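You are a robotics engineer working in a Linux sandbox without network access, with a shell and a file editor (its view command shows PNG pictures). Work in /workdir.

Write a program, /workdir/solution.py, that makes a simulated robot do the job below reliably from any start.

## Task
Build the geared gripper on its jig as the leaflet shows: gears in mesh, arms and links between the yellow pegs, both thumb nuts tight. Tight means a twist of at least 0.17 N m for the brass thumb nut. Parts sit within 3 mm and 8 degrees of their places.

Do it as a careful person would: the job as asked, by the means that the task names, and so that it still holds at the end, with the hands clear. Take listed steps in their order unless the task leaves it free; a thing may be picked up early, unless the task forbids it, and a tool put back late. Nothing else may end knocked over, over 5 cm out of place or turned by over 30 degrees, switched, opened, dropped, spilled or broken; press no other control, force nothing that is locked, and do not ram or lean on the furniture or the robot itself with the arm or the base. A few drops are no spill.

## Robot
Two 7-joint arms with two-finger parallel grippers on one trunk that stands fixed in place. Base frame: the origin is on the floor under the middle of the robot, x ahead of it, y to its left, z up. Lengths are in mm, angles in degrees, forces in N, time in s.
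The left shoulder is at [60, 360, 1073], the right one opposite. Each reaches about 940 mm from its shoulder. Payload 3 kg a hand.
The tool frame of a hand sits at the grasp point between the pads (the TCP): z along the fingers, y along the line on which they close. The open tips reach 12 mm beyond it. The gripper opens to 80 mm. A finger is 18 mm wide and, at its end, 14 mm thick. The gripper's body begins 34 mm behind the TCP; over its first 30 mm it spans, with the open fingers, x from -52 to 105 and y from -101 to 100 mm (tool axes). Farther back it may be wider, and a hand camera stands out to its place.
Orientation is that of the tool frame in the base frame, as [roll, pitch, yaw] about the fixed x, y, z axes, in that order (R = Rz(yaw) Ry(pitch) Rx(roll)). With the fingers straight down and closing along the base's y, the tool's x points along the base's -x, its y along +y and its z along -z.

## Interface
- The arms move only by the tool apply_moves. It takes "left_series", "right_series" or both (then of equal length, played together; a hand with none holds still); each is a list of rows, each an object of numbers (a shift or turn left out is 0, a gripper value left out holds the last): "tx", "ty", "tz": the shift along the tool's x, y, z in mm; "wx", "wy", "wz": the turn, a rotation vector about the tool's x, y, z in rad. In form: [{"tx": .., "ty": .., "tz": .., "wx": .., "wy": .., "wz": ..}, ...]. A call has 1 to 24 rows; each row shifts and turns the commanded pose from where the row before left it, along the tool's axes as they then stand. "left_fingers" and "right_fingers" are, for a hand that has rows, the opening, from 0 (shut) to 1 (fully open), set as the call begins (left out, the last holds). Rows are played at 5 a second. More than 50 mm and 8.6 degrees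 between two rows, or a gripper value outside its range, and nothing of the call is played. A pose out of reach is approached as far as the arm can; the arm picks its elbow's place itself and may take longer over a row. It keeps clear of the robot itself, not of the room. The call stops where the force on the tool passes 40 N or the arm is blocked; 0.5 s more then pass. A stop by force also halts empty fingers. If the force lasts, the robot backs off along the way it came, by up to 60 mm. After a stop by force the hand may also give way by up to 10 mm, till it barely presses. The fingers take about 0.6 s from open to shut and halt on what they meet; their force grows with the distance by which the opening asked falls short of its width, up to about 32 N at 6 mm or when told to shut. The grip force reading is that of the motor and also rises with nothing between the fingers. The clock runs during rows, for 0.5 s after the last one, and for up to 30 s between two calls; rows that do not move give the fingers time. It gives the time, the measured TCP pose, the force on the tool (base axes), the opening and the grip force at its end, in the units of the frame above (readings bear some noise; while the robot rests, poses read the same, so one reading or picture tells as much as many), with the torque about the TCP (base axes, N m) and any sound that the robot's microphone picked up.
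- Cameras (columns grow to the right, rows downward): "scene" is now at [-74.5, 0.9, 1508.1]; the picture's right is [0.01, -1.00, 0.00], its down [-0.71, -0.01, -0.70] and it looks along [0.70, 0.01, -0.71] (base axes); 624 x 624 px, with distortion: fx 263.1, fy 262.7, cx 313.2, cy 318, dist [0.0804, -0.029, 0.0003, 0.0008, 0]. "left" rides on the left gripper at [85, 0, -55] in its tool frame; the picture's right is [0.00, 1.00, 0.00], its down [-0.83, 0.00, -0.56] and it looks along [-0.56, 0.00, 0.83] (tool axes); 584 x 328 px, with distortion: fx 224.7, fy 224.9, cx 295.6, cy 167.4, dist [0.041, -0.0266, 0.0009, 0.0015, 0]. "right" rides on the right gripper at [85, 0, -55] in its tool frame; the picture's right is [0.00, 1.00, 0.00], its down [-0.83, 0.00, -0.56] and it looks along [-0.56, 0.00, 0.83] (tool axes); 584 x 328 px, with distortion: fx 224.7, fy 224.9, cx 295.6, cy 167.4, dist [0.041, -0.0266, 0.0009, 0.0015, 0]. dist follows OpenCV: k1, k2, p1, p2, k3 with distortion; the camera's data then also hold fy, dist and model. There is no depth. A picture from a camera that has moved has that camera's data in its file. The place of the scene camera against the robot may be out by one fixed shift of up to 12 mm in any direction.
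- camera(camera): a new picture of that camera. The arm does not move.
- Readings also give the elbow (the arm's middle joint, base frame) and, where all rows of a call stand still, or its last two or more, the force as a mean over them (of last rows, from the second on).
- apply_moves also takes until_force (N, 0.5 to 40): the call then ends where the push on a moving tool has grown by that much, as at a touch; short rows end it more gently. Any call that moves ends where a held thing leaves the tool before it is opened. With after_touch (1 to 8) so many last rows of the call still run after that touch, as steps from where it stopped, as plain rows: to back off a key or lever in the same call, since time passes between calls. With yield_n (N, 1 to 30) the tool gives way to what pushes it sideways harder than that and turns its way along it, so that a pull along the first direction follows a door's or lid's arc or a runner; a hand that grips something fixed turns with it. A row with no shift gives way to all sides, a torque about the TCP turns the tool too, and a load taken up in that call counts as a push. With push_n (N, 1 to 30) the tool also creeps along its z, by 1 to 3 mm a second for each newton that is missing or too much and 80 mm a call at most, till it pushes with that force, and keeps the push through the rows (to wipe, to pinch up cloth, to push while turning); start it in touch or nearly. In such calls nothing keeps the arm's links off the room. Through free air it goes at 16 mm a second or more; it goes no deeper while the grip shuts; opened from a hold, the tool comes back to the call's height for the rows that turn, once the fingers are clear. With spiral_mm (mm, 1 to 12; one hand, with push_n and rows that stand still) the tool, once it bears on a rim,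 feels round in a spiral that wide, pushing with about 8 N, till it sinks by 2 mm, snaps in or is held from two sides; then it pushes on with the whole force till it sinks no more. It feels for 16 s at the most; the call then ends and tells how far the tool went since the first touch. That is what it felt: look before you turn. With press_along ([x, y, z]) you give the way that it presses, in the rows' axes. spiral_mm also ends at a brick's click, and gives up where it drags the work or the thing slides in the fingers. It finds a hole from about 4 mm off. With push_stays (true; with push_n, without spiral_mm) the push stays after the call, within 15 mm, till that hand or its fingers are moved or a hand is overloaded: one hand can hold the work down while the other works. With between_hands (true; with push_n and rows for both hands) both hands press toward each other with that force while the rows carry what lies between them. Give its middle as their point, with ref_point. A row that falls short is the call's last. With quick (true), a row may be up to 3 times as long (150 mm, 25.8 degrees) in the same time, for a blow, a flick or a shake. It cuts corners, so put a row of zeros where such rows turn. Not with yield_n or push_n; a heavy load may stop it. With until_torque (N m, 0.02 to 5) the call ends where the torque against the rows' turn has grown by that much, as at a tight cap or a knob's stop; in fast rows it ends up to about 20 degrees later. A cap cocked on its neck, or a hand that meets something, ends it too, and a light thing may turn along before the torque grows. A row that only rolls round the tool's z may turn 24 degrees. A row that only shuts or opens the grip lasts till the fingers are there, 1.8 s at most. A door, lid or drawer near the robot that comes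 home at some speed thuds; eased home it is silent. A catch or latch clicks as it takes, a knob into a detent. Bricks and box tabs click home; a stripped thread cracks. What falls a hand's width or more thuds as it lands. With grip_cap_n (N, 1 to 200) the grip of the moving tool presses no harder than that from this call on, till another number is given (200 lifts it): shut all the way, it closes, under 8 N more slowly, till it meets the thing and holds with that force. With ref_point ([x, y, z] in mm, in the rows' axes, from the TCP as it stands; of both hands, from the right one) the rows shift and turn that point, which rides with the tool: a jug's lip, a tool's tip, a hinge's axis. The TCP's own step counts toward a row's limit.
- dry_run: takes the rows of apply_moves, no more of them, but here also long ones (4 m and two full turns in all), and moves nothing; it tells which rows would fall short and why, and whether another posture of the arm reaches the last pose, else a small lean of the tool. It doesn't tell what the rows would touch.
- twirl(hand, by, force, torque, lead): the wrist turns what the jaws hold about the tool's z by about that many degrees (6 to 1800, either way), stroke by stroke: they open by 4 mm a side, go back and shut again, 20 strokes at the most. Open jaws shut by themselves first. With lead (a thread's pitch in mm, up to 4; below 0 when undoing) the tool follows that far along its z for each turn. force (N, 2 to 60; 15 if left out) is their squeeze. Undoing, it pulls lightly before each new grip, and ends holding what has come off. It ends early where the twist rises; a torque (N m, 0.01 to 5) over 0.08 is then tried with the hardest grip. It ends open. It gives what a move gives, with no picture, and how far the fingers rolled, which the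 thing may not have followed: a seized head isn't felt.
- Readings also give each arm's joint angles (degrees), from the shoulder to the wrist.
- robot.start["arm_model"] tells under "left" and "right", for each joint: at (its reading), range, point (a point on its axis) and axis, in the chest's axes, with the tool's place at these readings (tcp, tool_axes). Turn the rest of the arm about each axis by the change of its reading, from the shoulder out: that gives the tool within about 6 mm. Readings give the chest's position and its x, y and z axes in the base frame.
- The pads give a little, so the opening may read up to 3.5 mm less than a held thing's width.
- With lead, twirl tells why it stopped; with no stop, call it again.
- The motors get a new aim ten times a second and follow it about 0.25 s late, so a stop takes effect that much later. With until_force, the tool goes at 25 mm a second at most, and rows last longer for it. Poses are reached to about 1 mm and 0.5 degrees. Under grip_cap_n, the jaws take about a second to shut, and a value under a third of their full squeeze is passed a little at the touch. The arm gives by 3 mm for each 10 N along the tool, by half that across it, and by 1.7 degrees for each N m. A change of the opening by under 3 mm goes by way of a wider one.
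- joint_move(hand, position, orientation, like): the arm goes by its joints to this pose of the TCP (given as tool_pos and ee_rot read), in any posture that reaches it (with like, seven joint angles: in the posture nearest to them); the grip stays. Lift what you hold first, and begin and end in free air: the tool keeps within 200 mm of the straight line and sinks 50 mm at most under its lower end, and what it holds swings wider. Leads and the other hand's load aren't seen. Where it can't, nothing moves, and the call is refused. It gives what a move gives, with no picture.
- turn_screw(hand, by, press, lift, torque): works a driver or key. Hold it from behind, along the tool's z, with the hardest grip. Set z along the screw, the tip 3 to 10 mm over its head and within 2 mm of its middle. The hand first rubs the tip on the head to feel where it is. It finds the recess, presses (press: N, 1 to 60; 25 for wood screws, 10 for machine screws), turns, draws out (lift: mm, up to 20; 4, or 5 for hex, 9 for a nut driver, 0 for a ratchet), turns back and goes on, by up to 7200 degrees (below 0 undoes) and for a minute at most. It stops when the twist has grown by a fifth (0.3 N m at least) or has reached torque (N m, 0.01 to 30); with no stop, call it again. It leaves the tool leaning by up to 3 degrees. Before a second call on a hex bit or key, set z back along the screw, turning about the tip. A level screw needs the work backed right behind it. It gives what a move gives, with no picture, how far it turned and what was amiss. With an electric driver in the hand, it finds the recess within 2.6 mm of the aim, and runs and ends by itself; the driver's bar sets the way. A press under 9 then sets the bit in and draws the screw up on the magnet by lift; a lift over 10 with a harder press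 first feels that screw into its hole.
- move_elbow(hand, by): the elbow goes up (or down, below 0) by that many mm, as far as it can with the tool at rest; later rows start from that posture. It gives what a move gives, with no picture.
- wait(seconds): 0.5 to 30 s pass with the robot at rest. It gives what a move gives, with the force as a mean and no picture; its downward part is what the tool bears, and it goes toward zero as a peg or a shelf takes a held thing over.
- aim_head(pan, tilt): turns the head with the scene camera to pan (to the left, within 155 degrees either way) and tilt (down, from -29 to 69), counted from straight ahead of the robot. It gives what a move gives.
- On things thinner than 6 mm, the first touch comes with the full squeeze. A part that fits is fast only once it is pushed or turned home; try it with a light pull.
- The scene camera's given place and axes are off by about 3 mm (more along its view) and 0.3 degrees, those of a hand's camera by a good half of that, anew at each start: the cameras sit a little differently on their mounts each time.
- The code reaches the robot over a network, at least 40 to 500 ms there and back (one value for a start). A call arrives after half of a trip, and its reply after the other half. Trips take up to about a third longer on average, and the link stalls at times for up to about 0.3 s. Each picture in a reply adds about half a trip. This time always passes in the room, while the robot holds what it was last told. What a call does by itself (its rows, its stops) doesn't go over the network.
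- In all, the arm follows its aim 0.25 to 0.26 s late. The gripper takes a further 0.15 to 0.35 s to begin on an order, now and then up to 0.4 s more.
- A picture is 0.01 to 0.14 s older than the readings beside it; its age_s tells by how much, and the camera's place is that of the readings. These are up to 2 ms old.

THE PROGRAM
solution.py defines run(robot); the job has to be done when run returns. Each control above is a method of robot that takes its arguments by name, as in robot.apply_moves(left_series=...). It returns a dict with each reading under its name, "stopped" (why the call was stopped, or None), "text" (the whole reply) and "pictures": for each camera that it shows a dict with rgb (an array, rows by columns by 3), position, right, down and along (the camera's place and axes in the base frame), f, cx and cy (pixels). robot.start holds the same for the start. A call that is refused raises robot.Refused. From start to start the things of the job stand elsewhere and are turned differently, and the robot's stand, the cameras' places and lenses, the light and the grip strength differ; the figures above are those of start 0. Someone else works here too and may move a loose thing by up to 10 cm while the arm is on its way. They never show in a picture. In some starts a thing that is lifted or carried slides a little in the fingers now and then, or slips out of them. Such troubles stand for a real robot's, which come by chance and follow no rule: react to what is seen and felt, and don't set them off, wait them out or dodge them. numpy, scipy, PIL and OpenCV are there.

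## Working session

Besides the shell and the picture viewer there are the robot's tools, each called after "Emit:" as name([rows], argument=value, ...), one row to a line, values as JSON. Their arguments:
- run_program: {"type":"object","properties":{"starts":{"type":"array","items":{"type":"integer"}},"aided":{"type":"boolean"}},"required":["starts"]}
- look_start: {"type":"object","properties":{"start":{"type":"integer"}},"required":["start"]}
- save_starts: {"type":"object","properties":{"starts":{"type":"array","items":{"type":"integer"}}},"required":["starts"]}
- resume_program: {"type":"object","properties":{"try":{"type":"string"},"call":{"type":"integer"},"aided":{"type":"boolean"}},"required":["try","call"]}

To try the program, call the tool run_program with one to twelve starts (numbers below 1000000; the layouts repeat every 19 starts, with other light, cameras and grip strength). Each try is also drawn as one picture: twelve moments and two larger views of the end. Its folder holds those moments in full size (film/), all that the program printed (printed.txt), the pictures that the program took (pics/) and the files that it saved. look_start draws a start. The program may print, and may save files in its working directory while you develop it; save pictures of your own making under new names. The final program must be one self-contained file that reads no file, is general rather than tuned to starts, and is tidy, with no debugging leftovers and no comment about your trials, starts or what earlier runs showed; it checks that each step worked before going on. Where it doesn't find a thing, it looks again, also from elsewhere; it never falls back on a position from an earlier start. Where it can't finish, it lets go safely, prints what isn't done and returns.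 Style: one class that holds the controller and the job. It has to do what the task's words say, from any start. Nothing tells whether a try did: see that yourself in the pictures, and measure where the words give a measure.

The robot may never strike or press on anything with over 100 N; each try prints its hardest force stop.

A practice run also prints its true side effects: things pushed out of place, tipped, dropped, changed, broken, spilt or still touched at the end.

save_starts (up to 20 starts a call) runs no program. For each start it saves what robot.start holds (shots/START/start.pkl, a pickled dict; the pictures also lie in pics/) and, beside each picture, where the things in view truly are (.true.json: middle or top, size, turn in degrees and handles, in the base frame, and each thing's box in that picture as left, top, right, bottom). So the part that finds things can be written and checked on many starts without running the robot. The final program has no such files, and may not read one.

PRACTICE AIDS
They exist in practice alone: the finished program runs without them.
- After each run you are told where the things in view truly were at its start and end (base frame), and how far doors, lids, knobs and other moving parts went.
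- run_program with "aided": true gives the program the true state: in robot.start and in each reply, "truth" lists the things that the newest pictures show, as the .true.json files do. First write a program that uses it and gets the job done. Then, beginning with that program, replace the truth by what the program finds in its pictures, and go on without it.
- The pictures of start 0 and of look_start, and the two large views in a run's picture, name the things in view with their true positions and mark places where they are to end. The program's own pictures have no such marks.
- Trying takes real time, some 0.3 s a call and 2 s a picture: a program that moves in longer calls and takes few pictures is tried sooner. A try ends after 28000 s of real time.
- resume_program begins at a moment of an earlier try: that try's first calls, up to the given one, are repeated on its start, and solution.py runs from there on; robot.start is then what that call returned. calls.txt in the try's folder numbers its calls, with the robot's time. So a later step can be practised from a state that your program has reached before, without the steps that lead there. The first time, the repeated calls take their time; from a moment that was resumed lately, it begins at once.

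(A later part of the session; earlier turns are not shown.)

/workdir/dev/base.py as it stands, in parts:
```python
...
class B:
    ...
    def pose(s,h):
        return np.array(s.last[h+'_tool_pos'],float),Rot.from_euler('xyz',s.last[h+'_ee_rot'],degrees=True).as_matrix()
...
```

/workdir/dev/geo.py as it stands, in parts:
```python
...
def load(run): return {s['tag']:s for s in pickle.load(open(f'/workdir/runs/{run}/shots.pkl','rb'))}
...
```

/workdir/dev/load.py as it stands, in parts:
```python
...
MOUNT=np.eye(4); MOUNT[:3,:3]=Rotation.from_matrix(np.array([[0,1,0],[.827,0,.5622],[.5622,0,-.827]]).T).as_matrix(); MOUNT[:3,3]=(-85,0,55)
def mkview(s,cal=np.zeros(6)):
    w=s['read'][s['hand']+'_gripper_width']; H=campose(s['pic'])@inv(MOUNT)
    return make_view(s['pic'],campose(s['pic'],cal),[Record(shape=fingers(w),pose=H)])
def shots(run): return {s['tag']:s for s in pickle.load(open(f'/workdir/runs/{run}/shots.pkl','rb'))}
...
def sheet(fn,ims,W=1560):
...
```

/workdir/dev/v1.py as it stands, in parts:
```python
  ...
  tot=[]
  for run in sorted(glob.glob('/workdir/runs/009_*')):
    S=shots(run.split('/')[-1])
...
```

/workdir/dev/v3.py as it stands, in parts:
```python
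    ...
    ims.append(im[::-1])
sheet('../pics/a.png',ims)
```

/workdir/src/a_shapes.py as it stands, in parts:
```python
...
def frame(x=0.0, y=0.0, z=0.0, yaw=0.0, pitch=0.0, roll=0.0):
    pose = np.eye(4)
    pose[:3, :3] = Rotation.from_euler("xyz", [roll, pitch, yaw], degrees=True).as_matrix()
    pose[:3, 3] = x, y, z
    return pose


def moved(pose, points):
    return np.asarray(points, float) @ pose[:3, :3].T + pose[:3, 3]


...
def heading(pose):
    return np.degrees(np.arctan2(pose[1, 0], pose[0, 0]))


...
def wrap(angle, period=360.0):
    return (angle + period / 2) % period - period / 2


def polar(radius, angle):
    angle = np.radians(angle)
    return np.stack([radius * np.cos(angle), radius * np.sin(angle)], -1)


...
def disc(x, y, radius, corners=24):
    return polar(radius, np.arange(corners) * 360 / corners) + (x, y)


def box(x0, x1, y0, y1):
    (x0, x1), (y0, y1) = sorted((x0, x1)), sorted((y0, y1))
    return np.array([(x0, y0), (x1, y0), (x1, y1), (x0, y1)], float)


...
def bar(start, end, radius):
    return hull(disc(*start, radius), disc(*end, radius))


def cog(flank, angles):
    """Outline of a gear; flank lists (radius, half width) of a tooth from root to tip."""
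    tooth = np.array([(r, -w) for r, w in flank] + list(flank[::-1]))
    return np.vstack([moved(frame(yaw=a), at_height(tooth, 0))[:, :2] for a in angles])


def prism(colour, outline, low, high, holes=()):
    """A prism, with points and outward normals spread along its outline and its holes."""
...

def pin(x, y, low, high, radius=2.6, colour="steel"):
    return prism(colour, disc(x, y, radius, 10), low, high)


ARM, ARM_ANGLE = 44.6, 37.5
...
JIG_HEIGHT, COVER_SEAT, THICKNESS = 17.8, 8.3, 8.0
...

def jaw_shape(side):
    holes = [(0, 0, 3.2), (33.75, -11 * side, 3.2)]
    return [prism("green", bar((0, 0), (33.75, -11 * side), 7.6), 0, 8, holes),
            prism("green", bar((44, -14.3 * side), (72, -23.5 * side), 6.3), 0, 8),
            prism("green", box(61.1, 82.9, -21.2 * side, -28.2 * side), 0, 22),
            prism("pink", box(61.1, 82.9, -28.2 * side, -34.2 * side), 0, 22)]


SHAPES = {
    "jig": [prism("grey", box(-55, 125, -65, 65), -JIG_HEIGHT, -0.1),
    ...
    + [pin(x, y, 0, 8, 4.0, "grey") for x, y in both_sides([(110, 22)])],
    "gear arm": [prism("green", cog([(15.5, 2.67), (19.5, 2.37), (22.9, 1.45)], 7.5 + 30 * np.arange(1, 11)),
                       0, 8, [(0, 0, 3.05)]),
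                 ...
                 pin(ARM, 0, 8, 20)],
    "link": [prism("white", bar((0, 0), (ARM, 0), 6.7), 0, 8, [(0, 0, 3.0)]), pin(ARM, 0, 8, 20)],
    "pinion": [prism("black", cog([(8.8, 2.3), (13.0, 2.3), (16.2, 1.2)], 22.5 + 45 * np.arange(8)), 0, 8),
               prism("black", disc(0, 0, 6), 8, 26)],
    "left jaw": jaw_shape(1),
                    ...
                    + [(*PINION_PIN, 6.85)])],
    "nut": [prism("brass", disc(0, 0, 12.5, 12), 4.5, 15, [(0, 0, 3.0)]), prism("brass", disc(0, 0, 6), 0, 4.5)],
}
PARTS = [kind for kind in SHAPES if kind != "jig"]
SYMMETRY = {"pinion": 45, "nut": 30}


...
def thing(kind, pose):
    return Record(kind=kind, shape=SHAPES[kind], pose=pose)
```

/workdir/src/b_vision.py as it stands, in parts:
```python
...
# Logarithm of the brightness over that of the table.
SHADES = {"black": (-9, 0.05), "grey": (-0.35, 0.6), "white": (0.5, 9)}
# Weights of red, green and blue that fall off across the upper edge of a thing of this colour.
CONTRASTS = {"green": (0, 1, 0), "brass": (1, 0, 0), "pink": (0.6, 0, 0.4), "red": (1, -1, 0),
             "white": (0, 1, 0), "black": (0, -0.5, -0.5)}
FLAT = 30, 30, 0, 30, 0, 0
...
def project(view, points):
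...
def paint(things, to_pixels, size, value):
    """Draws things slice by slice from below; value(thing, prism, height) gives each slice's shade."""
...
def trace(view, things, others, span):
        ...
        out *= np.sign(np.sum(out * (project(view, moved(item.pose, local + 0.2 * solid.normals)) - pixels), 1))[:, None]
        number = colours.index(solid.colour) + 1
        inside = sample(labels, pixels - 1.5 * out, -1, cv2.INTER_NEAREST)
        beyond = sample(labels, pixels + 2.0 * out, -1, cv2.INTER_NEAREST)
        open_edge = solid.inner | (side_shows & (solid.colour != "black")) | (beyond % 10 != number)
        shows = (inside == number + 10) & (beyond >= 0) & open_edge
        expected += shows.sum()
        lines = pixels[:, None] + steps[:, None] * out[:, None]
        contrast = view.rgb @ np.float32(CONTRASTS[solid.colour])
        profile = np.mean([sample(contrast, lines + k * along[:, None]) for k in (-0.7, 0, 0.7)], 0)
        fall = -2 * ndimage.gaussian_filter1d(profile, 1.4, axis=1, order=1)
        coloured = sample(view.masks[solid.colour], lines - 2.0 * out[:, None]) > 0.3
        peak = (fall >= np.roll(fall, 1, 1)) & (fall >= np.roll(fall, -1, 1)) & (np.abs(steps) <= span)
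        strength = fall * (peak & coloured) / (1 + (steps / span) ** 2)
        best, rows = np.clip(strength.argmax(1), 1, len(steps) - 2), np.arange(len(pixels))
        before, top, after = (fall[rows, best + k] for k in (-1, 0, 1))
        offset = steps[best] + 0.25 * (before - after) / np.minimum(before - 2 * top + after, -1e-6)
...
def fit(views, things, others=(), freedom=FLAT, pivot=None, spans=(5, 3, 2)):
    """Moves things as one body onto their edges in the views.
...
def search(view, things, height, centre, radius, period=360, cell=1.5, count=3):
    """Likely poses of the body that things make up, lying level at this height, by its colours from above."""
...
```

View /workdir/pics/a.png

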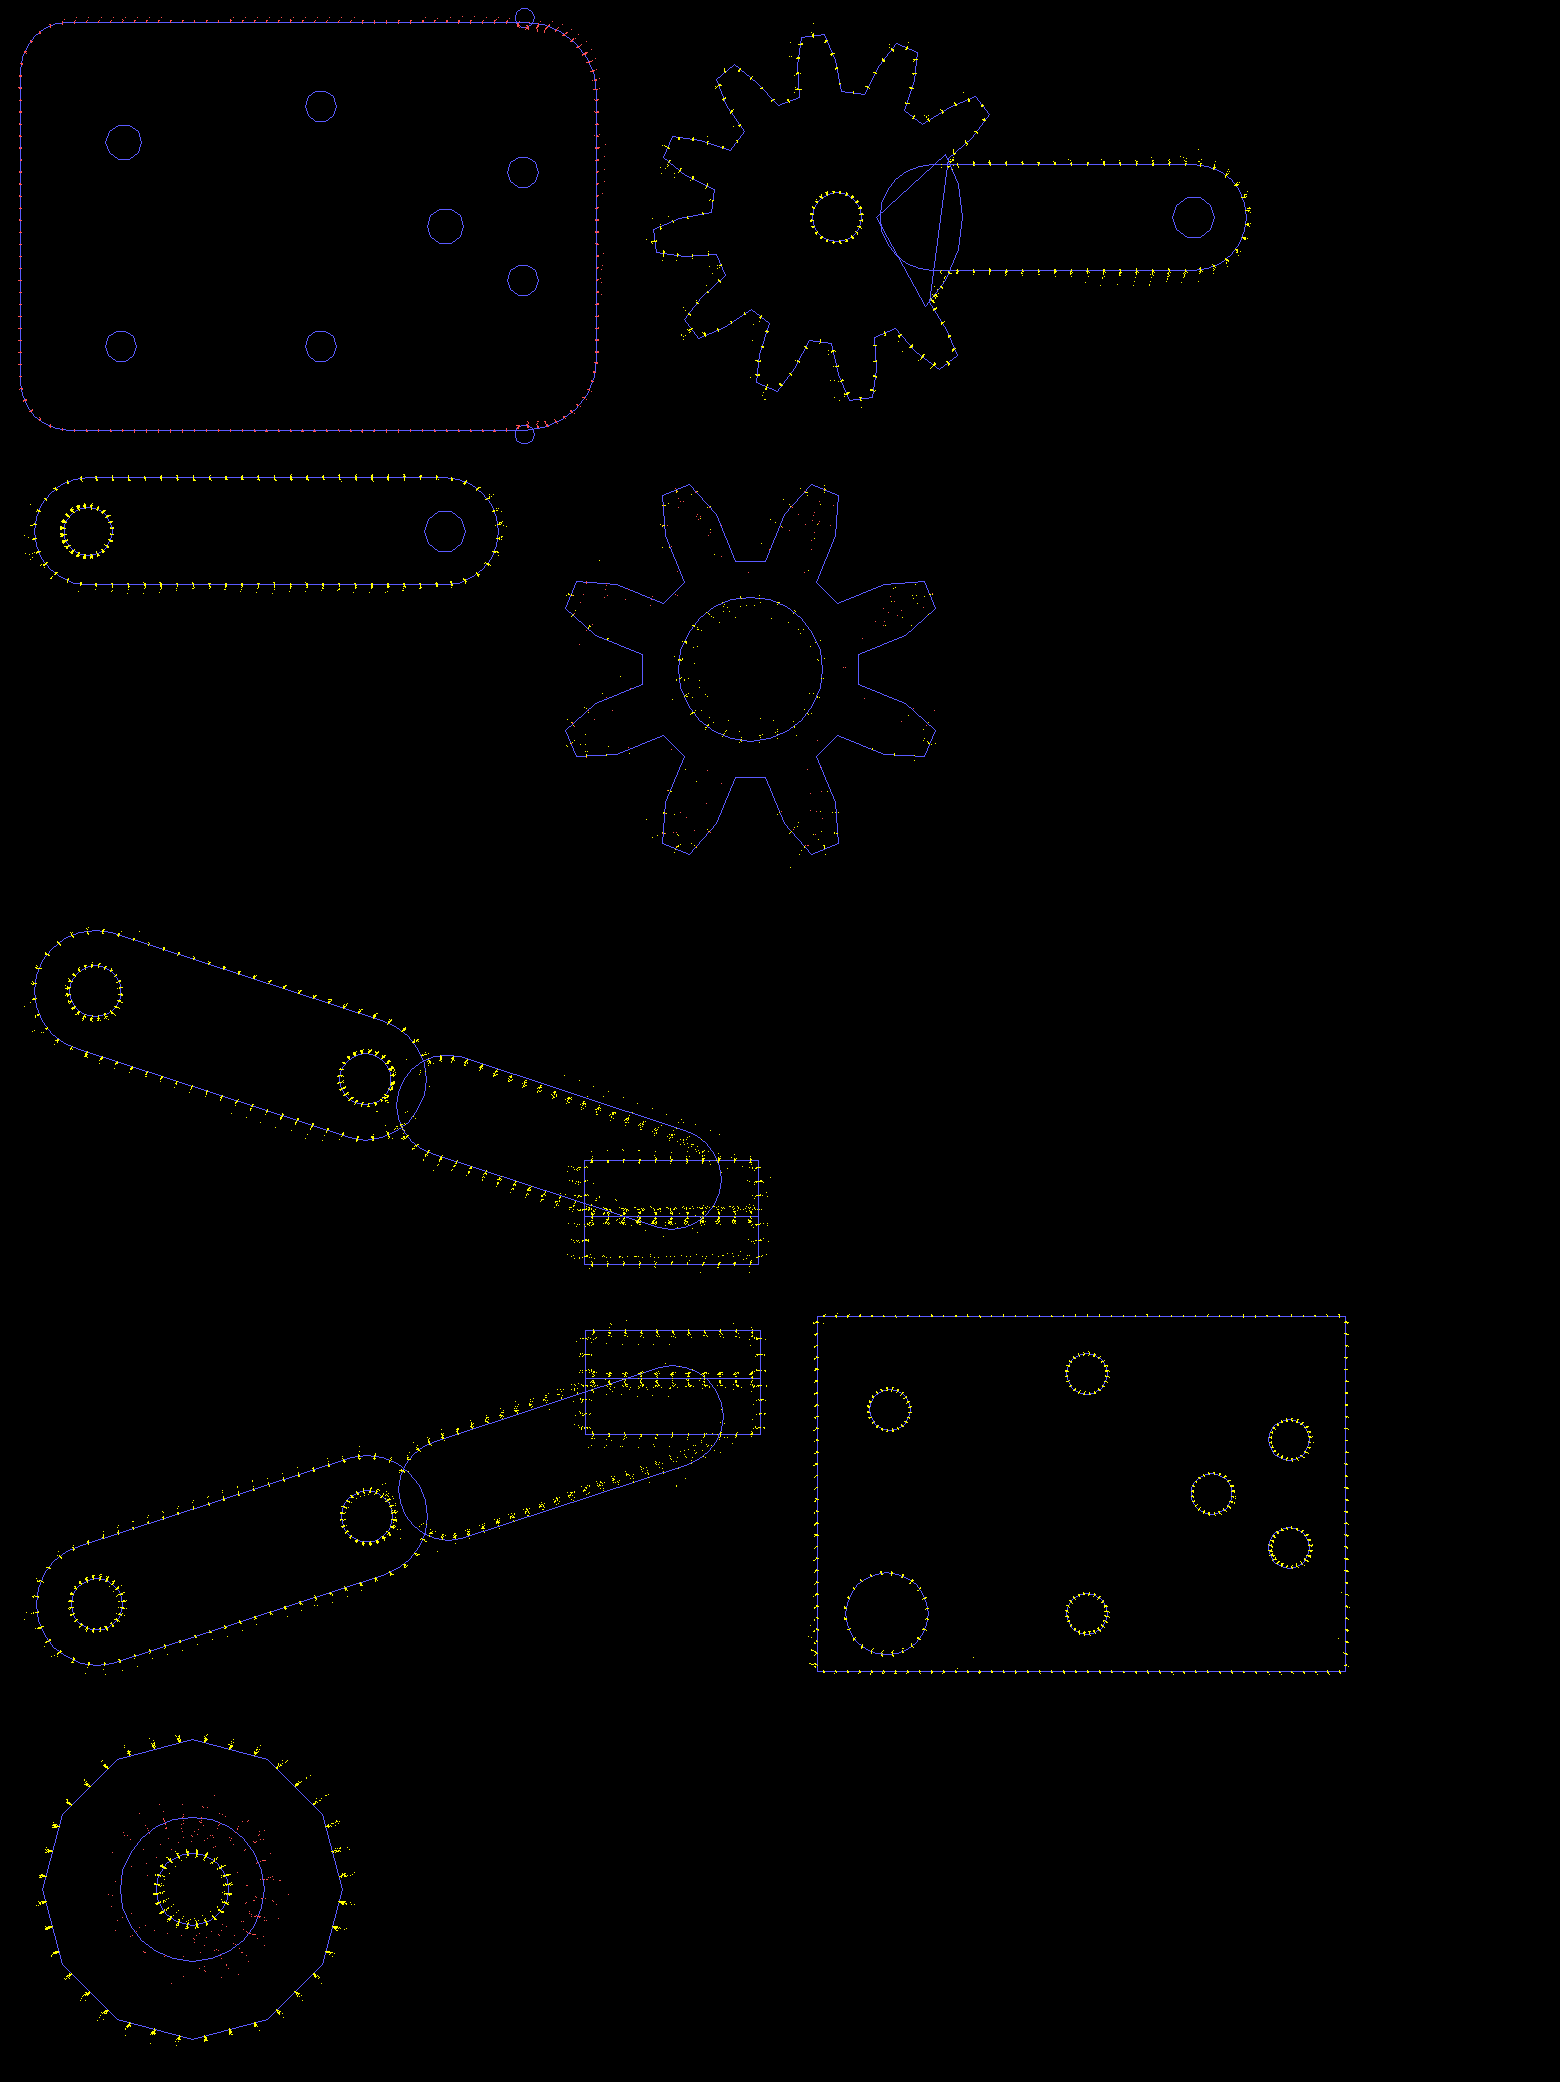

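```bash
cd /workdir/dev; cat > v4.py <<'EOF'
from load import *
CAL=pickle.load(open('cal.pkl','rb')); ims=[]
for run in sorted(glob.glob('/workdir/runs/009_*')):
    run=run.split('/')[-1]; S=shots(run); best=None
    for tag,s in S.items():
        if 'part' not in tag: continue
        v=mkview(s,CAL[run,s['hand']]); T=[t for t in map(tpose,s['truth']) if t and t.kind=='pinion']
        if T:
            u=project(v,T[0].pose[:3,3]); d=norm(u-[295,200])
            if best is None or d<best[0]: best=(d,v,T[0],u)
    d,v,t,u=best; x,y=u.astype(int); c=v.rgb[max(y-36,0):y+44,x-38:x+38]
    f=lambda a:cv2.resize(np.clip(a,0,255).astype(np.uint8),None,fx=5,fy=5,interpolation=cv2.INTER_CUBIC)[::-1,::-1]
    ims+= [f(c*2.6),f(np.repeat((c[...,2:]-c[...,:1])*5+20,3,-1))]
sheet('../pics/a.png',ims)
EOF
python3 v4.py
```

```text
(no output)
```

View /workdir/pics/a.png

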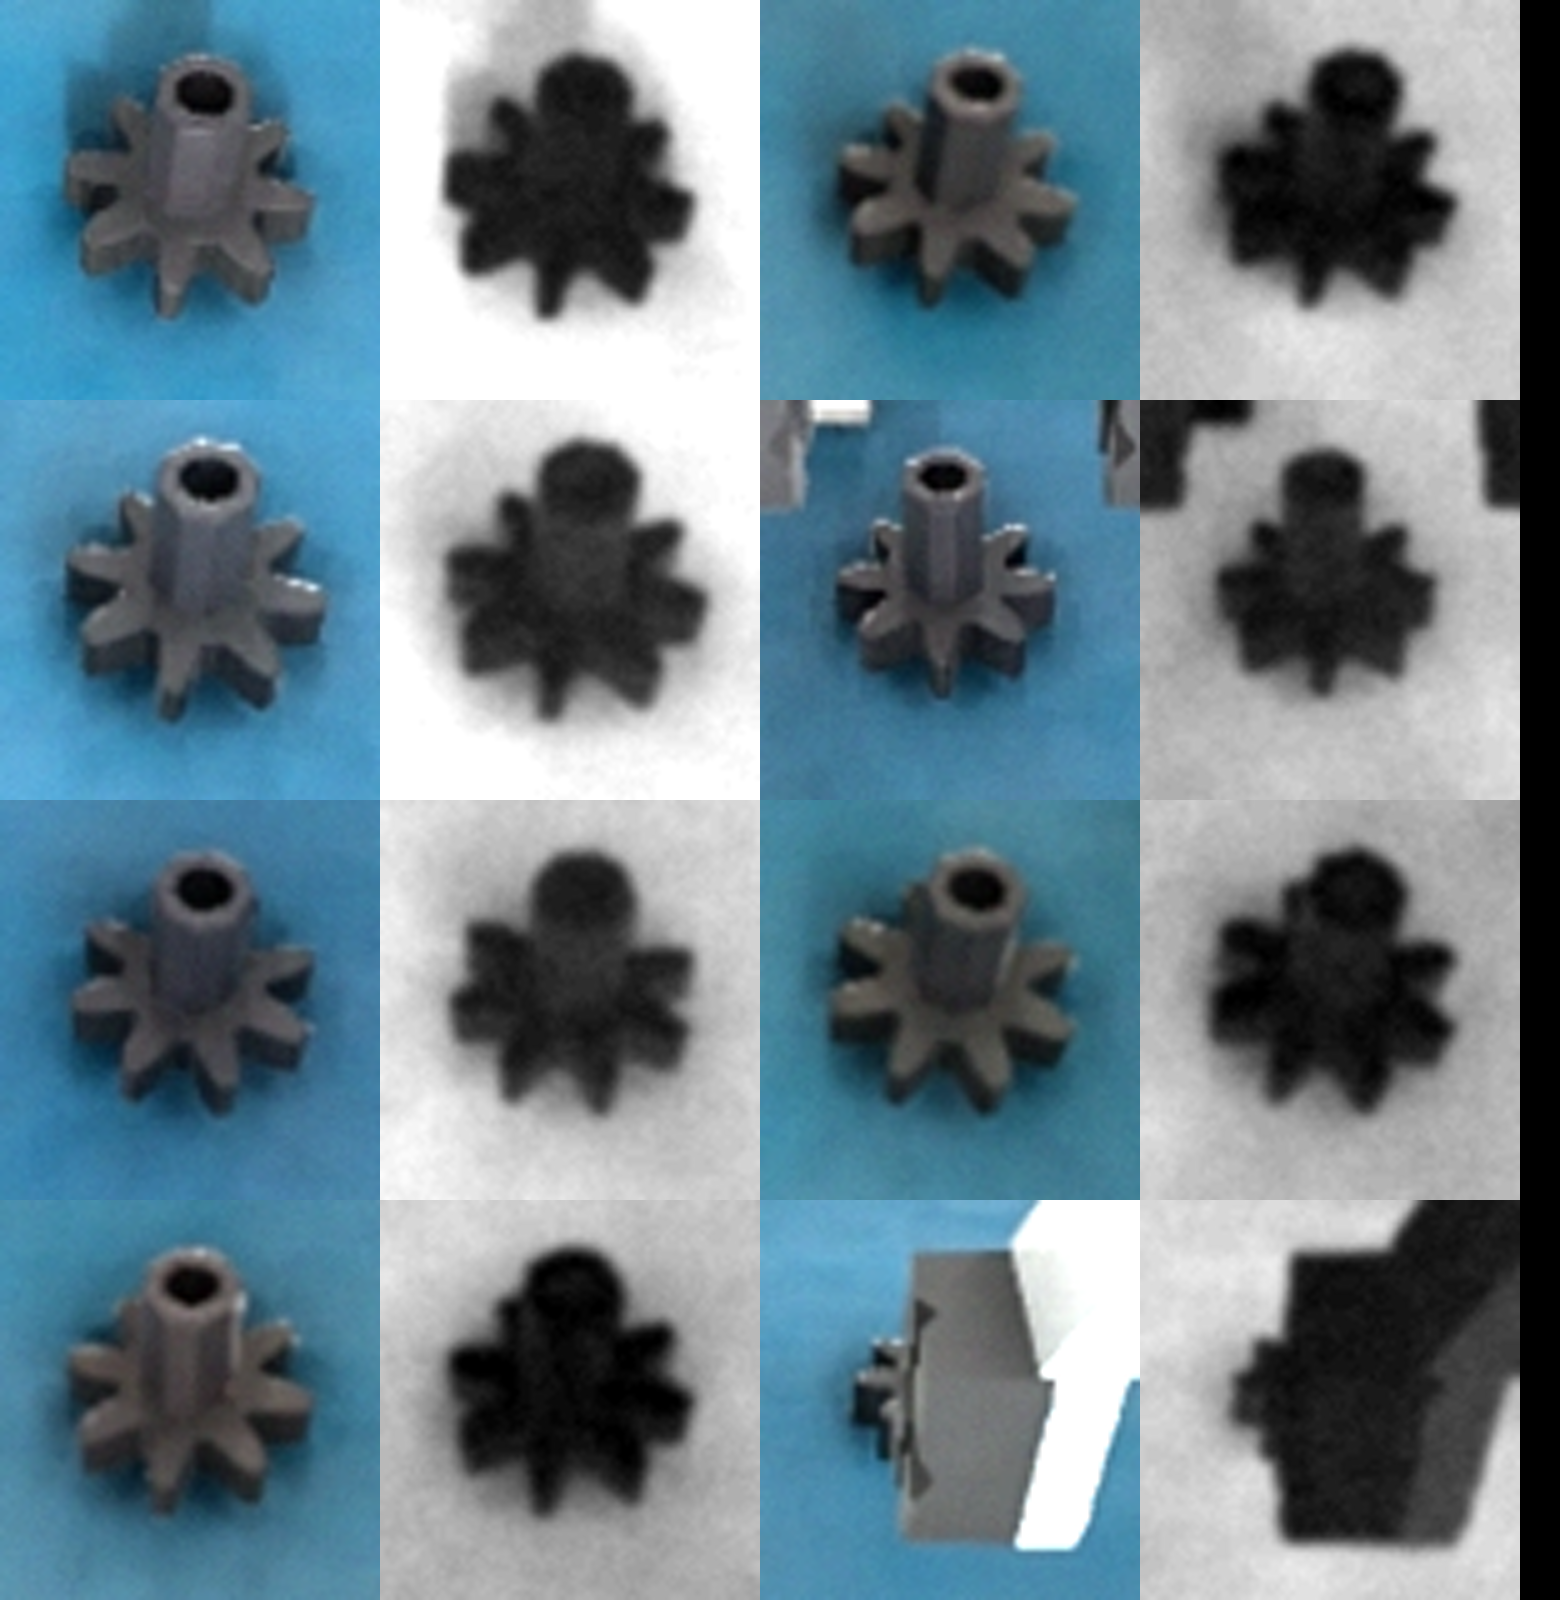

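```bash
cd /workdir/dev; python3 - <<'EOF'
s=open('/workdir/src/b_vision.py').read()
s=s.replace('''# Weights of red, green and blue that fall off across the upper edge of a thing of this colour.
CONTRASTS = {"green": (0, 1, 0), "brass": (1, 0, 0), "pink": (0.6, 0, 0.4), "red": (1, -1, 0),
             "white": (0, 1, 0), "black": (0, -0.5, -0.5)}''','''# What falls off across the upper edge of a thing of this colour; across the whole outline of a black one.
CONTRASTS = {"green": lambda r, g, b: g, "white": lambda r, g, b: g, "brass": lambda r, g, b: r,
             "pink": lambda r, g, b: 0.6 * r + 0.4 * b, "red": lambda r, g, b: r - g,
             "black": lambda *rgb: -np.ptp(rgb, axis=0)}''')
s=s.replace('view.rgb @ np.float32(CONTRASTS[solid.colour])','CONTRASTS[solid.colour](*cv2.split(view.rgb))').replace('"black": (-9, 0.05)','"black": (-9, 0.25)')
open('/workdir/src/b_vision.py','w').write(s)
s=open('/workdir/src/a_shapes.py').read()
s=s.replace('''def pin(''','''def joined(*solids):
    """Prisms as one shape, without the edge points where one runs into another."""
    for solid in solids:
        probes = solid.points + 0.5 * solid.normals[:, :2]
        covers = [other.rings[0].astype(np.float32) for other in solids
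                  if other is not solid and other.low < solid.high <= other.high]
        keep = [all(cv2.pointPolygonTest(cover, tuple(probe), False) < 0 for cover in covers) for probe in probes]
        solid.points, solid.normals, solid.inner = solid.points[keep], solid.normals[keep], solid.inner[keep]
    return list(solids)


def pin(''')
a=s.index('def jaw_shape'); b=s.index('SHAPES = {')
s=s[:a]+'''def jaw_shape(side):
    return joined(prism("green", bar((0, 0), (33.75, -11 * side), 7.6), 0, 8, [(0, 0, 3.2), (33.75, -11 * side, 3.2)]),
                  prism("green", bar((44, -15 * side), (70, -25.1 * side), 6.3), 0, 8),
                  prism("green", box(61.1, 82.9, -21.2 * side, -28.2 * side), 0, 22),
                  prism("pink", box(61.1, 82.9, -28.2 * side, -34.2 * side), 0, 22))


'''+s[b:]
a=s.index('    "gear arm": ['); b=s.index('    "link": [')
s=s[:a]+'''    "gear arm": joined(
        prism("green", np.vstack([cog([(15.5, 2.67), (19.5, 2.37), (22.9, 1.45)], 7.5 + 30 * np.arange(1, 11)),
                                  polar(15.7, [-34, -20, 0])]), 0, 8, [(0, 0, 3.05)]),
        prism("green", bar((12, 0), (ARM, 0), 6.6), 0, 8), pin(ARM, 0, 8, 20)),
'''+s[b:]
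s=s.replace('prism("black", disc(0, 0, 6), 8, 26)','prism("black", disc(0, 0, 6.5, 8), 8, 26)')
s=s.replace('[prism("brass", disc(0, 0, 12.5, 12), 4.5, 15, [(0, 0, 3.0)]), prism("brass", disc(0, 0, 6), 0, 4.5)]','[prism("brass", disc(0, 0, 12.5), 4.5, 15, [(0, 0, 3.0)]), pin(0, 0, 0, 4.5, 6.0, "collar")]')
open('/workdir/src/a_shapes.py','w').write(s)
EOF
python3 v3.py
```

```text
jig 55 q [0.69 0.95] mean,sd [0.   0.09] vs truth [-0.25 -0.32 -0.02] spread [0.08 0.06 0.06] [0.25 0.19 0.12]
gear arm 38 q [0.89 0.97] mean,sd [-0.01  0.2 ] vs truth [0.24 0.27 0.01] spread [0.12 0.12 0.02] [0.58 0.46 0.11]
link 60 q [0.87 0.97] mean,sd [0.12 0.14] vs truth [-0.03  0.04 -0.08] spread [0.24 0.23 0.08] [0.47 0.63 0.42]
pinion 17 q [0.41 0.66] mean,sd [0.21 0.44] vs truth [ 0.24  0.04 -0.  ] spread [0.19 0.33 0.52] [0.76 0.38 0.94]
left jaw 23 q [0.8  0.89] mean,sd [0.01 0.33] vs truth [-0.23 -0.23  0.  ] spread [0.15 0.21 0.14] [0.64 0.51 0.53]
right jaw 20 q [0.83 0.93] mean,sd [0.01 0.27] vs truth [-0.57  0.02 -0.01] spread [0.15 0.22 0.19] [0.34 0.54 0.55]
cover 22 q [0.95 1.  ] mean,sd [-0.03  0.18] vs truth [-0.26 -0.06 -0.01] spread [0.16 0.14 0.03] [0.53 0.42 0.07]
nut 35 q [0.78 0.97] mean,sd [-0.03  0.21] vs truth [ 0.25 -0.14 -0.09] spread [0.2  0.12 0.23] [0.52 0.33 1.09]
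```

View /workdir/pics/a.png

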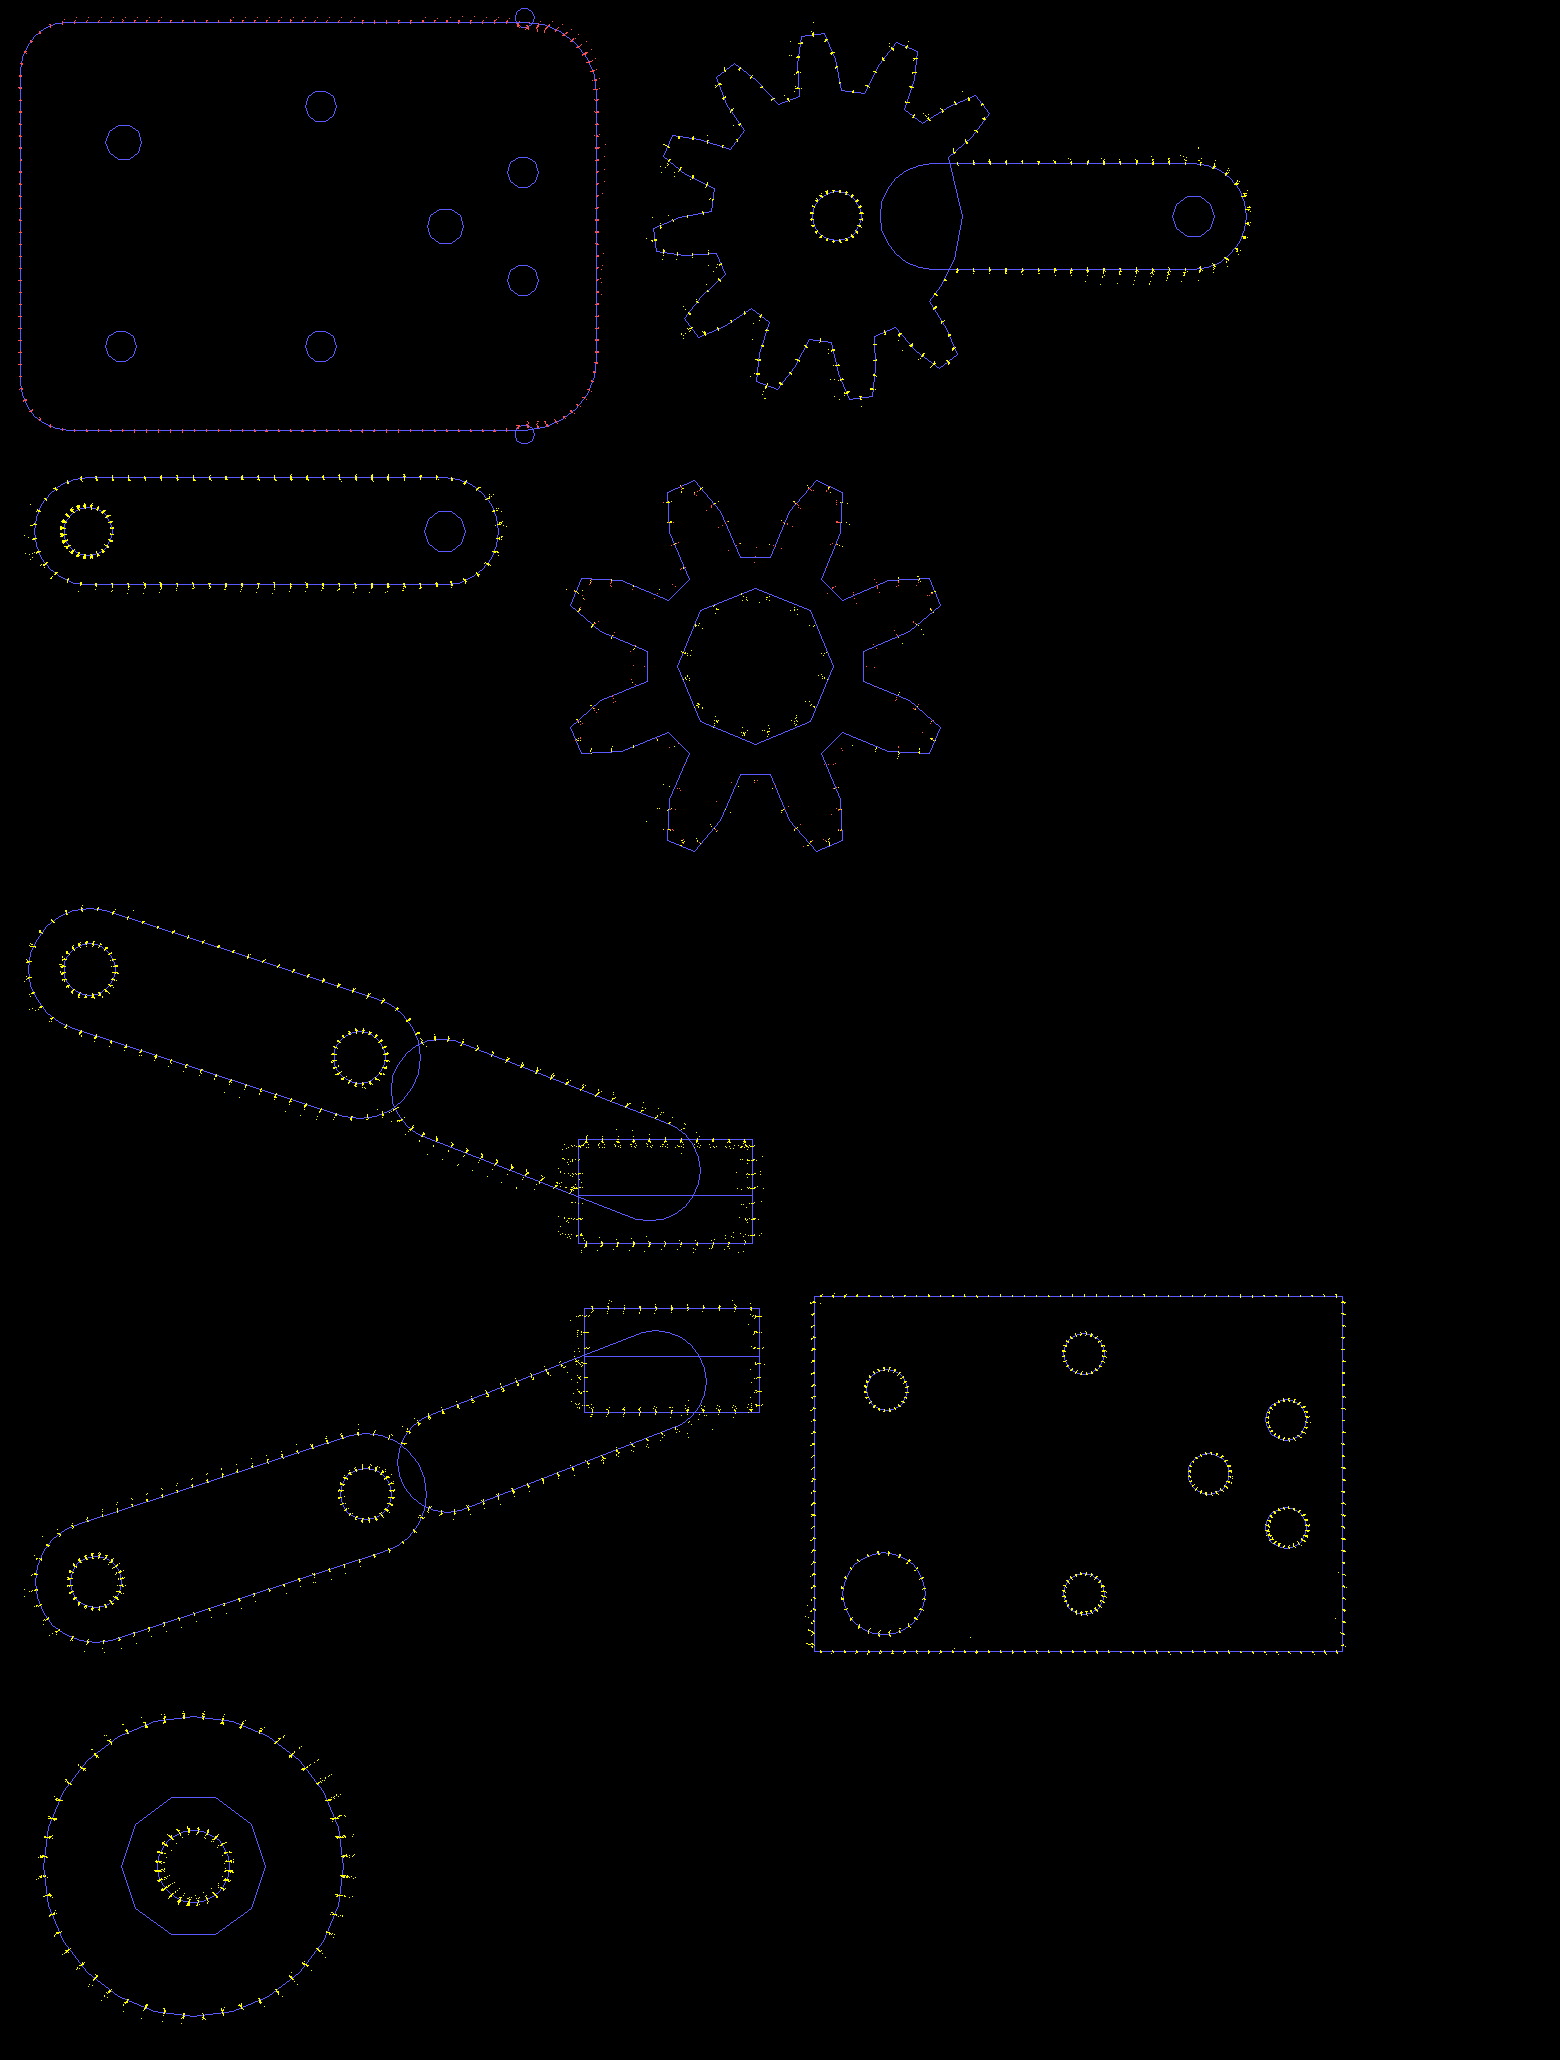

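```bash
cd /workdir/dev; sed -i 's/disc(0, 0, 6.5, 8)/disc(0, 0, 6.0, 8)/' ../src/a_shapes.py; python3 - <<'EOF'
s=open('/workdir/src/a_shapes.py').read()
s=s.replace('''SYMMETRY = {"pinion": 45, "nut": 30}
''','''SYMMETRY = {"pinion": 45, "nut": 5}
# Poses that look much like the true one from afar.
LOOKALIKES = {"link": [frame(ARM, yaw=180)], "cover": [frame(-1.7, yaw=180)], "pinion": [frame(yaw=15), frame(yaw=30)]}
''')
s+='''def middle(item):
    outline = np.vstack([solid.rings[0] for solid in item.shape])
    return moved(item.pose, [*(outline.min(0) + outline.max(0)) / 2, THICKNESS / 2])


'''
open('/workdir/src/a_shapes.py','w').write(s)
EOF
cat >> ../src/b_vision.py <<'EOF'
def colour_share(view, item, others=()):
    """How much of the thing's outline shows its colour, and how many pixels of it are in sight."""
    colours = {solid.colour for solid in item.shape} & set(CONTRASTS)
    shown = paint([item, *others, *view.occluders], lambda points: project(view, points), view.rgb.shape[:2],
                  lambda owner, solid, _: owner is item and solid.colour in colours) > 0
    coloured = np.any([view.masks[name] for name in colours | ({"grey"} if "white" in colours else set())], 0)
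    return coloured[shown].sum() / max(shown.sum(), 1), shown.sum()


def detect(view, kinds, height, centre, radius, others=()):
    """The parts that lie level at this height around the centre."""
    found = []
    for kind in kinds:
        for pose, _ in search(view, [thing(kind, frame())], height, centre, radius, SYMMETRY.get(kind, 360)):
            tries = [fit([view], [thing(kind, pose @ other)], others) for other in [frame(), *LOOKALIKES.get(kind, [])]]
            pose, quality = max(tries, key=lambda result: result[1])
            item = thing(kind, pose)
            item.quality, item.range = quality, norm(middle(item) - view.pose[:3, 3])
            item.score = _
            item.share = colour_share(view, item, others)
            found.append(item)
    return found


EOF
cat > v5.py <<'EOF'
from load import *
from multiprocessing import Pool
cv2.setNumThreads(1)
CAL=pickle.load(open('cal.pkl','rb'))
def job(run):
    S=shots(run); out=[]
    for tag,s in S.items():
        if 'sur' not in tag and not tag.endswith(('part1','part3')) or tag.endswith('sur4'): continue
        v=mkview(s,CAL[run,s['hand']]); T=[t for t in map(tpose,s['truth']) if t]; J=[t for t in T if t.kind=='jig']; t0=time.time()
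        c=(v.pose@inv(MOUNT))[:2,3]; D=detect(v,PARTS,740,c+[40,0],220 if 'sur' in tag else 150,J); dt=time.time()-t0
        for d in D:
            m=[t for t in T if t.kind==d.kind and norm(middle(t)-middle(d))<12]
            e=(norm(middle(m[0])-middle(d)),abs(wrap(heading(m[0].pose)-heading(d.pose),SYMMETRY.get(d.kind,360)))) if m else (99,99)
            out.append((run,tag,d.kind,'det',d.score,d.quality,*d.share,d.range,*e,middle(d)[:2].round(),dt))
        for t in T:
            if t.kind!='jig' and np.abs(middle(t)[:2]-c-[40,0]).max()<(190 if 'sur' in tag else 120) and not any(d.kind==t.kind and norm(middle(t)-middle(d))<12 for d in D):
                out.append((run,tag,t.kind,'miss',0,0,*colour_share(v,t),norm(middle(t)-v.pose[:3,3]),0,0,project(v,middle(t)).round(),dt))
    return out
runs=[r.split('/')[-1] for r in sorted(glob.glob('/workdir/runs/009_*'))]
R=sum(Pool(2).map(job,runs),[]); pickle.dump(R,open('det.pkl','wb'))
print('time',np.mean([r[-1] for r in R]))
f=lambda r:' '.join(f'{x:.2f}' if isinstance(x,float) else str(x) for x in r[:-1])
for k in PARTS:
    g=np.array([r[4:11] for r in R if r[2]==k and r[3]=='det' and r[9]<3 and r[10]<6]); print('==',k,len(g),'pct 0/5/50 score,q,share:',np.percentile(g[:,:3],[0,5,50],axis=0).T.round(2).tolist())
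    b=sorted([r for r in R if r[2]==k and r[3]=='det' and not(r[9]<3 and r[10]<6)],key=lambda r:-r[5]); print(' bad',len(b))
    for r in b[:5]: print('   ',f(r))
    for r in [r for r in R if r[2]==k and r[3]=='miss' and r[7]>60][:5]: print('   ',f(r))
EOF
time python3 v5.py
```

```text
time 10.090307019921783
== gear arm 53 pct 0/5/50 score,q,share: [[0.36, 0.49, 0.76], [0.25, 0.84, 0.98], [0.76, 0.92, 0.96]]
 bad 193
    009_start4 left_sur1 gear arm det 0.39 1.00 0.98 1346 221.60 7.32 29.59 [685. 225.]
    009_start4 right_sur0 gear arm det 0.46 0.37 0.48 918 302.26 99 99 [795. -54.]
    009_start4 right_sur1 gear arm det 0.47 0.36 0.54 1541 243.55 99 99 [795. -53.]
    009_start2 right_sur0 gear arm det 0.50 0.36 0.65 1496 292.86 99 99 [ 631. -201.]
    009_start4 right_sur0 gear arm det 0.47 0.35 0.45 915 332.19 99 99 [ 800. -155.]
    009_start10 left_sur1 gear arm miss 0 0 0.99 1067 220.45 0 0 [308.  -0.]
    009_start10 left_sur1 gear arm miss 0 0 1.00 914 252.07 0 0 [457.  -9.]
    009_start10 left_sur2 gear arm miss 0 0 0.95 1245 256.42 0 0 [129.  -2.]
    009_start10 left_sur2 gear arm miss 0 0 0.98 738 221.64 0 0 [273. -12.]
    009_start13 left_sur1 gear arm miss 0 0 0.97 669 258.34 0 0 [472. -15.]
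== link 101 pct 0/5/50 score,q,share: [[0.55, 0.7, 0.79], [0.84, 0.9, 0.98], [0.68, 0.76, 0.99]]
 bad 187
    009_start13 right_part3 link det 0.59 1.00 1.00 3247 130.17 0.26 179.70 [ 621. -237.]
    009_start10 left_sur0 link det 0.63 0.91 0.95 808 317.19 99 99 [549. 280.]
    009_start5 left_sur3 link det 0.66 0.84 1.00 939 312.50 99 99 [498. 483.]
    009_start10 left_sur3 link det 0.67 0.83 0.99 1023 309.78 99 99 [549. 428.]
    009_start17 left_sur0 link det 0.47 0.79 0.99 814 317.73 99 99 [498. 279.]
    009_start10 right_sur1 link miss 0 0 0.89 270 227.62 0 0 [239. -31.]
    009_start10 right_sur2 link miss 0 0 0.90 347 244.71 0 0 [427. -29.]
    009_start13 right_sur1 link miss 0 0 1.00 307 221.99 0 0 [341. -26.]
    009_start13 right_sur1 link miss 0 0 0.94 218 224.41 0 0 [232. -35.]
    009_start13 right_sur2 link miss 0 0 1.00 320 285.47 0 0 [521. -24.]
== pinion 37 pct 0/5/50 score,q,share: [[0.45, 0.56, 0.72], [0.46, 0.48, 0.68], [0.66, 0.71, 0.81]]
 bad 228
    009_start2 right_sur0 pinion det 0.65 0.43 0.71 364 351.24 3.14 1.35 [ 738. -185.]
    009_start6 right_sur1 pinion det 0.59 0.37 0.78 377 343.50 99 99 [ 867. -147.]
    009_start13 left_sur1 pinion det 0.60 0.33 0.64 427 417.06 99 99 [ 925. -156.]
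    009_start5 right_sur1 pinion det 0.56 0.33 0.80 368 353.96 99 99 [ 875. -171.]
    009_start5 left_sur1 pinion det 0.52 0.33 0.65 421 419.01 99 99 [ 879. -101.]
    009_start9 right_part1 pinion miss 0 0 0.56 480 224.17 0 0 [228. 255.]
== left jaw 43 pct 0/5/50 score,q,share: [[0.48, 0.51, 0.67], [0.49, 0.72, 0.94], [0.81, 0.82, 0.92]]
 bad 202
    009_start10 right_sur0 left jaw det 0.67 0.81 0.85 906 317.25 99 99 [ 735. -284.]
    009_start5 right_sur3 left jaw det 0.66 0.76 0.81 813 320.57 99 99 [ 722. -288.]
    009_start6 right_sur1 left jaw det 0.66 0.75 0.85 1386 266.07 99 99 [ 720. -234.]
    009_start6 right_sur0 left jaw det 0.67 0.73 0.79 766 335.56 99 99 [ 720. -234.]
    009_start4 right_part1 left jaw det 0.65 0.72 0.78 3203 187.49 99 99 [ 810. -157.]
    009_start17 right_sur0 left jaw miss 0 0 0.83 1049 301.10 0 0 [255. 203.]
    009_start17 right_sur3 left jaw miss 0 0 0.85 1260 316.40 0 0 [380. 206.]
    009_start17 right_part3 left jaw miss 0 0 0.94 1240 248.51 0 0 [367. 282.]
    009_start2 right_sur2 left jaw miss 0 0 0.92 1858 302.31 0 0 [446. 142.]
    009_start2 right_sur3 left jaw miss 0 0 0.98 603 361.48 0 0 [417. 217.]
== right jaw 41 pct 0/5/50 score,q,share: [[0.54, 0.56, 0.69], [0.42, 0.7, 0.95], [0.77, 0.86, 0.92]]
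 bad 204
    009_start4 right_sur3 right jaw det 0.51 0.80 0.84 1095 330.08 99 99 [803. -59.]
    009_start5 right_sur0 right jaw det 0.65 0.79 0.85 771 326.91 99 99 [ 722. -180.]
    009_start9 right_sur0 right jaw det 0.54 0.75 0.82 1132 317.54 99 99 [ 706. -157.]
    009_start13 right_sur0 right jaw det 0.64 0.75 0.85 851 310.02 99 99 [ 750. -218.]
    009_start4 right_sur2 right jaw det 0.58 0.75 0.83 1972 272.86 99 99 [803. -59.]
    009_start13 right_sur0 right jaw miss 0 0 0.87 1223 311.24 0 0 [174. 174.]
    009_start5 right_sur0 right jaw miss 0 0 0.92 653 362.79 0 0 [174. 214.]
    009_start5 right_sur1 right jaw miss 0 0 0.88 1710 292.69 0 0 [162. 144.]
    009_start5 right_part1 right jaw miss 0 0 0.93 4369 191.64 0 0 [139. 189.]
== cover 48 pct 0/5/50 score,q,share: [[0.43, 0.45, 0.73], [0.84, 0.9, 0.99], [0.92, 0.92, 0.95]]
 bad 110
    009_start10 left_sur0 cover det 0.58 0.40 0.89 2405 310.94 6.80 0.20 [761.  62.]
    009_start6 left_sur0 cover det 0.59 0.39 0.91 2432 309.65 7.70 0.04 [705. 139.]
    009_start6 left_part1 cover det 0.64 0.39 0.82 5192 256.14 99 99 [701. 139.]
    009_start5 left_sur0 cover det 0.58 0.39 0.89 2294 321.56 7.95 0.57 [720. 144.]
    009_start4 left_sur3 cover det 0.45 0.37 0.92 2029 347.88 99 99 [815. 205.]
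    009_start5 left_part3 cover miss 0 0 0.83 1765 246.40 0 0 [177. 260.]
== nut 82 pct 0/5/50 score,q,share: [[0.43, 0.63, 0.83], [0.61, 0.78, 1.0], [0.44, 0.55, 0.69]]
 bad 24
    009_start17 left_sur1 nut det 0.68 0.57 0.52 248 391.26 99 99 [913. -12.]
    009_start2 left_sur1 nut det 0.67 0.51 0.47 251 388.81 99 99 [911.  91.]
    009_start6 left_sur1 nut det 0.69 0.51 0.55 253 386.44 99 99 [909.  39.]
    009_start9 left_sur1 nut det 0.65 0.50 0.44 250 386.59 99 99 [911.  91.]
    009_start10 left_sur1 nut det 0.66 0.49 0.62 246 390.03 99 99 [963. -12.]
    009_start10 left_part1 nut miss 0 0 0.53 553 228.47 0 0 [214. 257.]
    009_start17 left_sur0 nut miss 0 0 0.51 118 361.79 0 0 [397. 224.]
    009_start6 left_part1 nut miss 0 0 0.28 96 246.43 0 0 [256. 279.]
    009_start9 left_part1 nut miss 0 0 0.02 238 218.63 0 0 [228. 257.]
real	8m6.809s
user	15m45.248s
sys	0m4.357s
```

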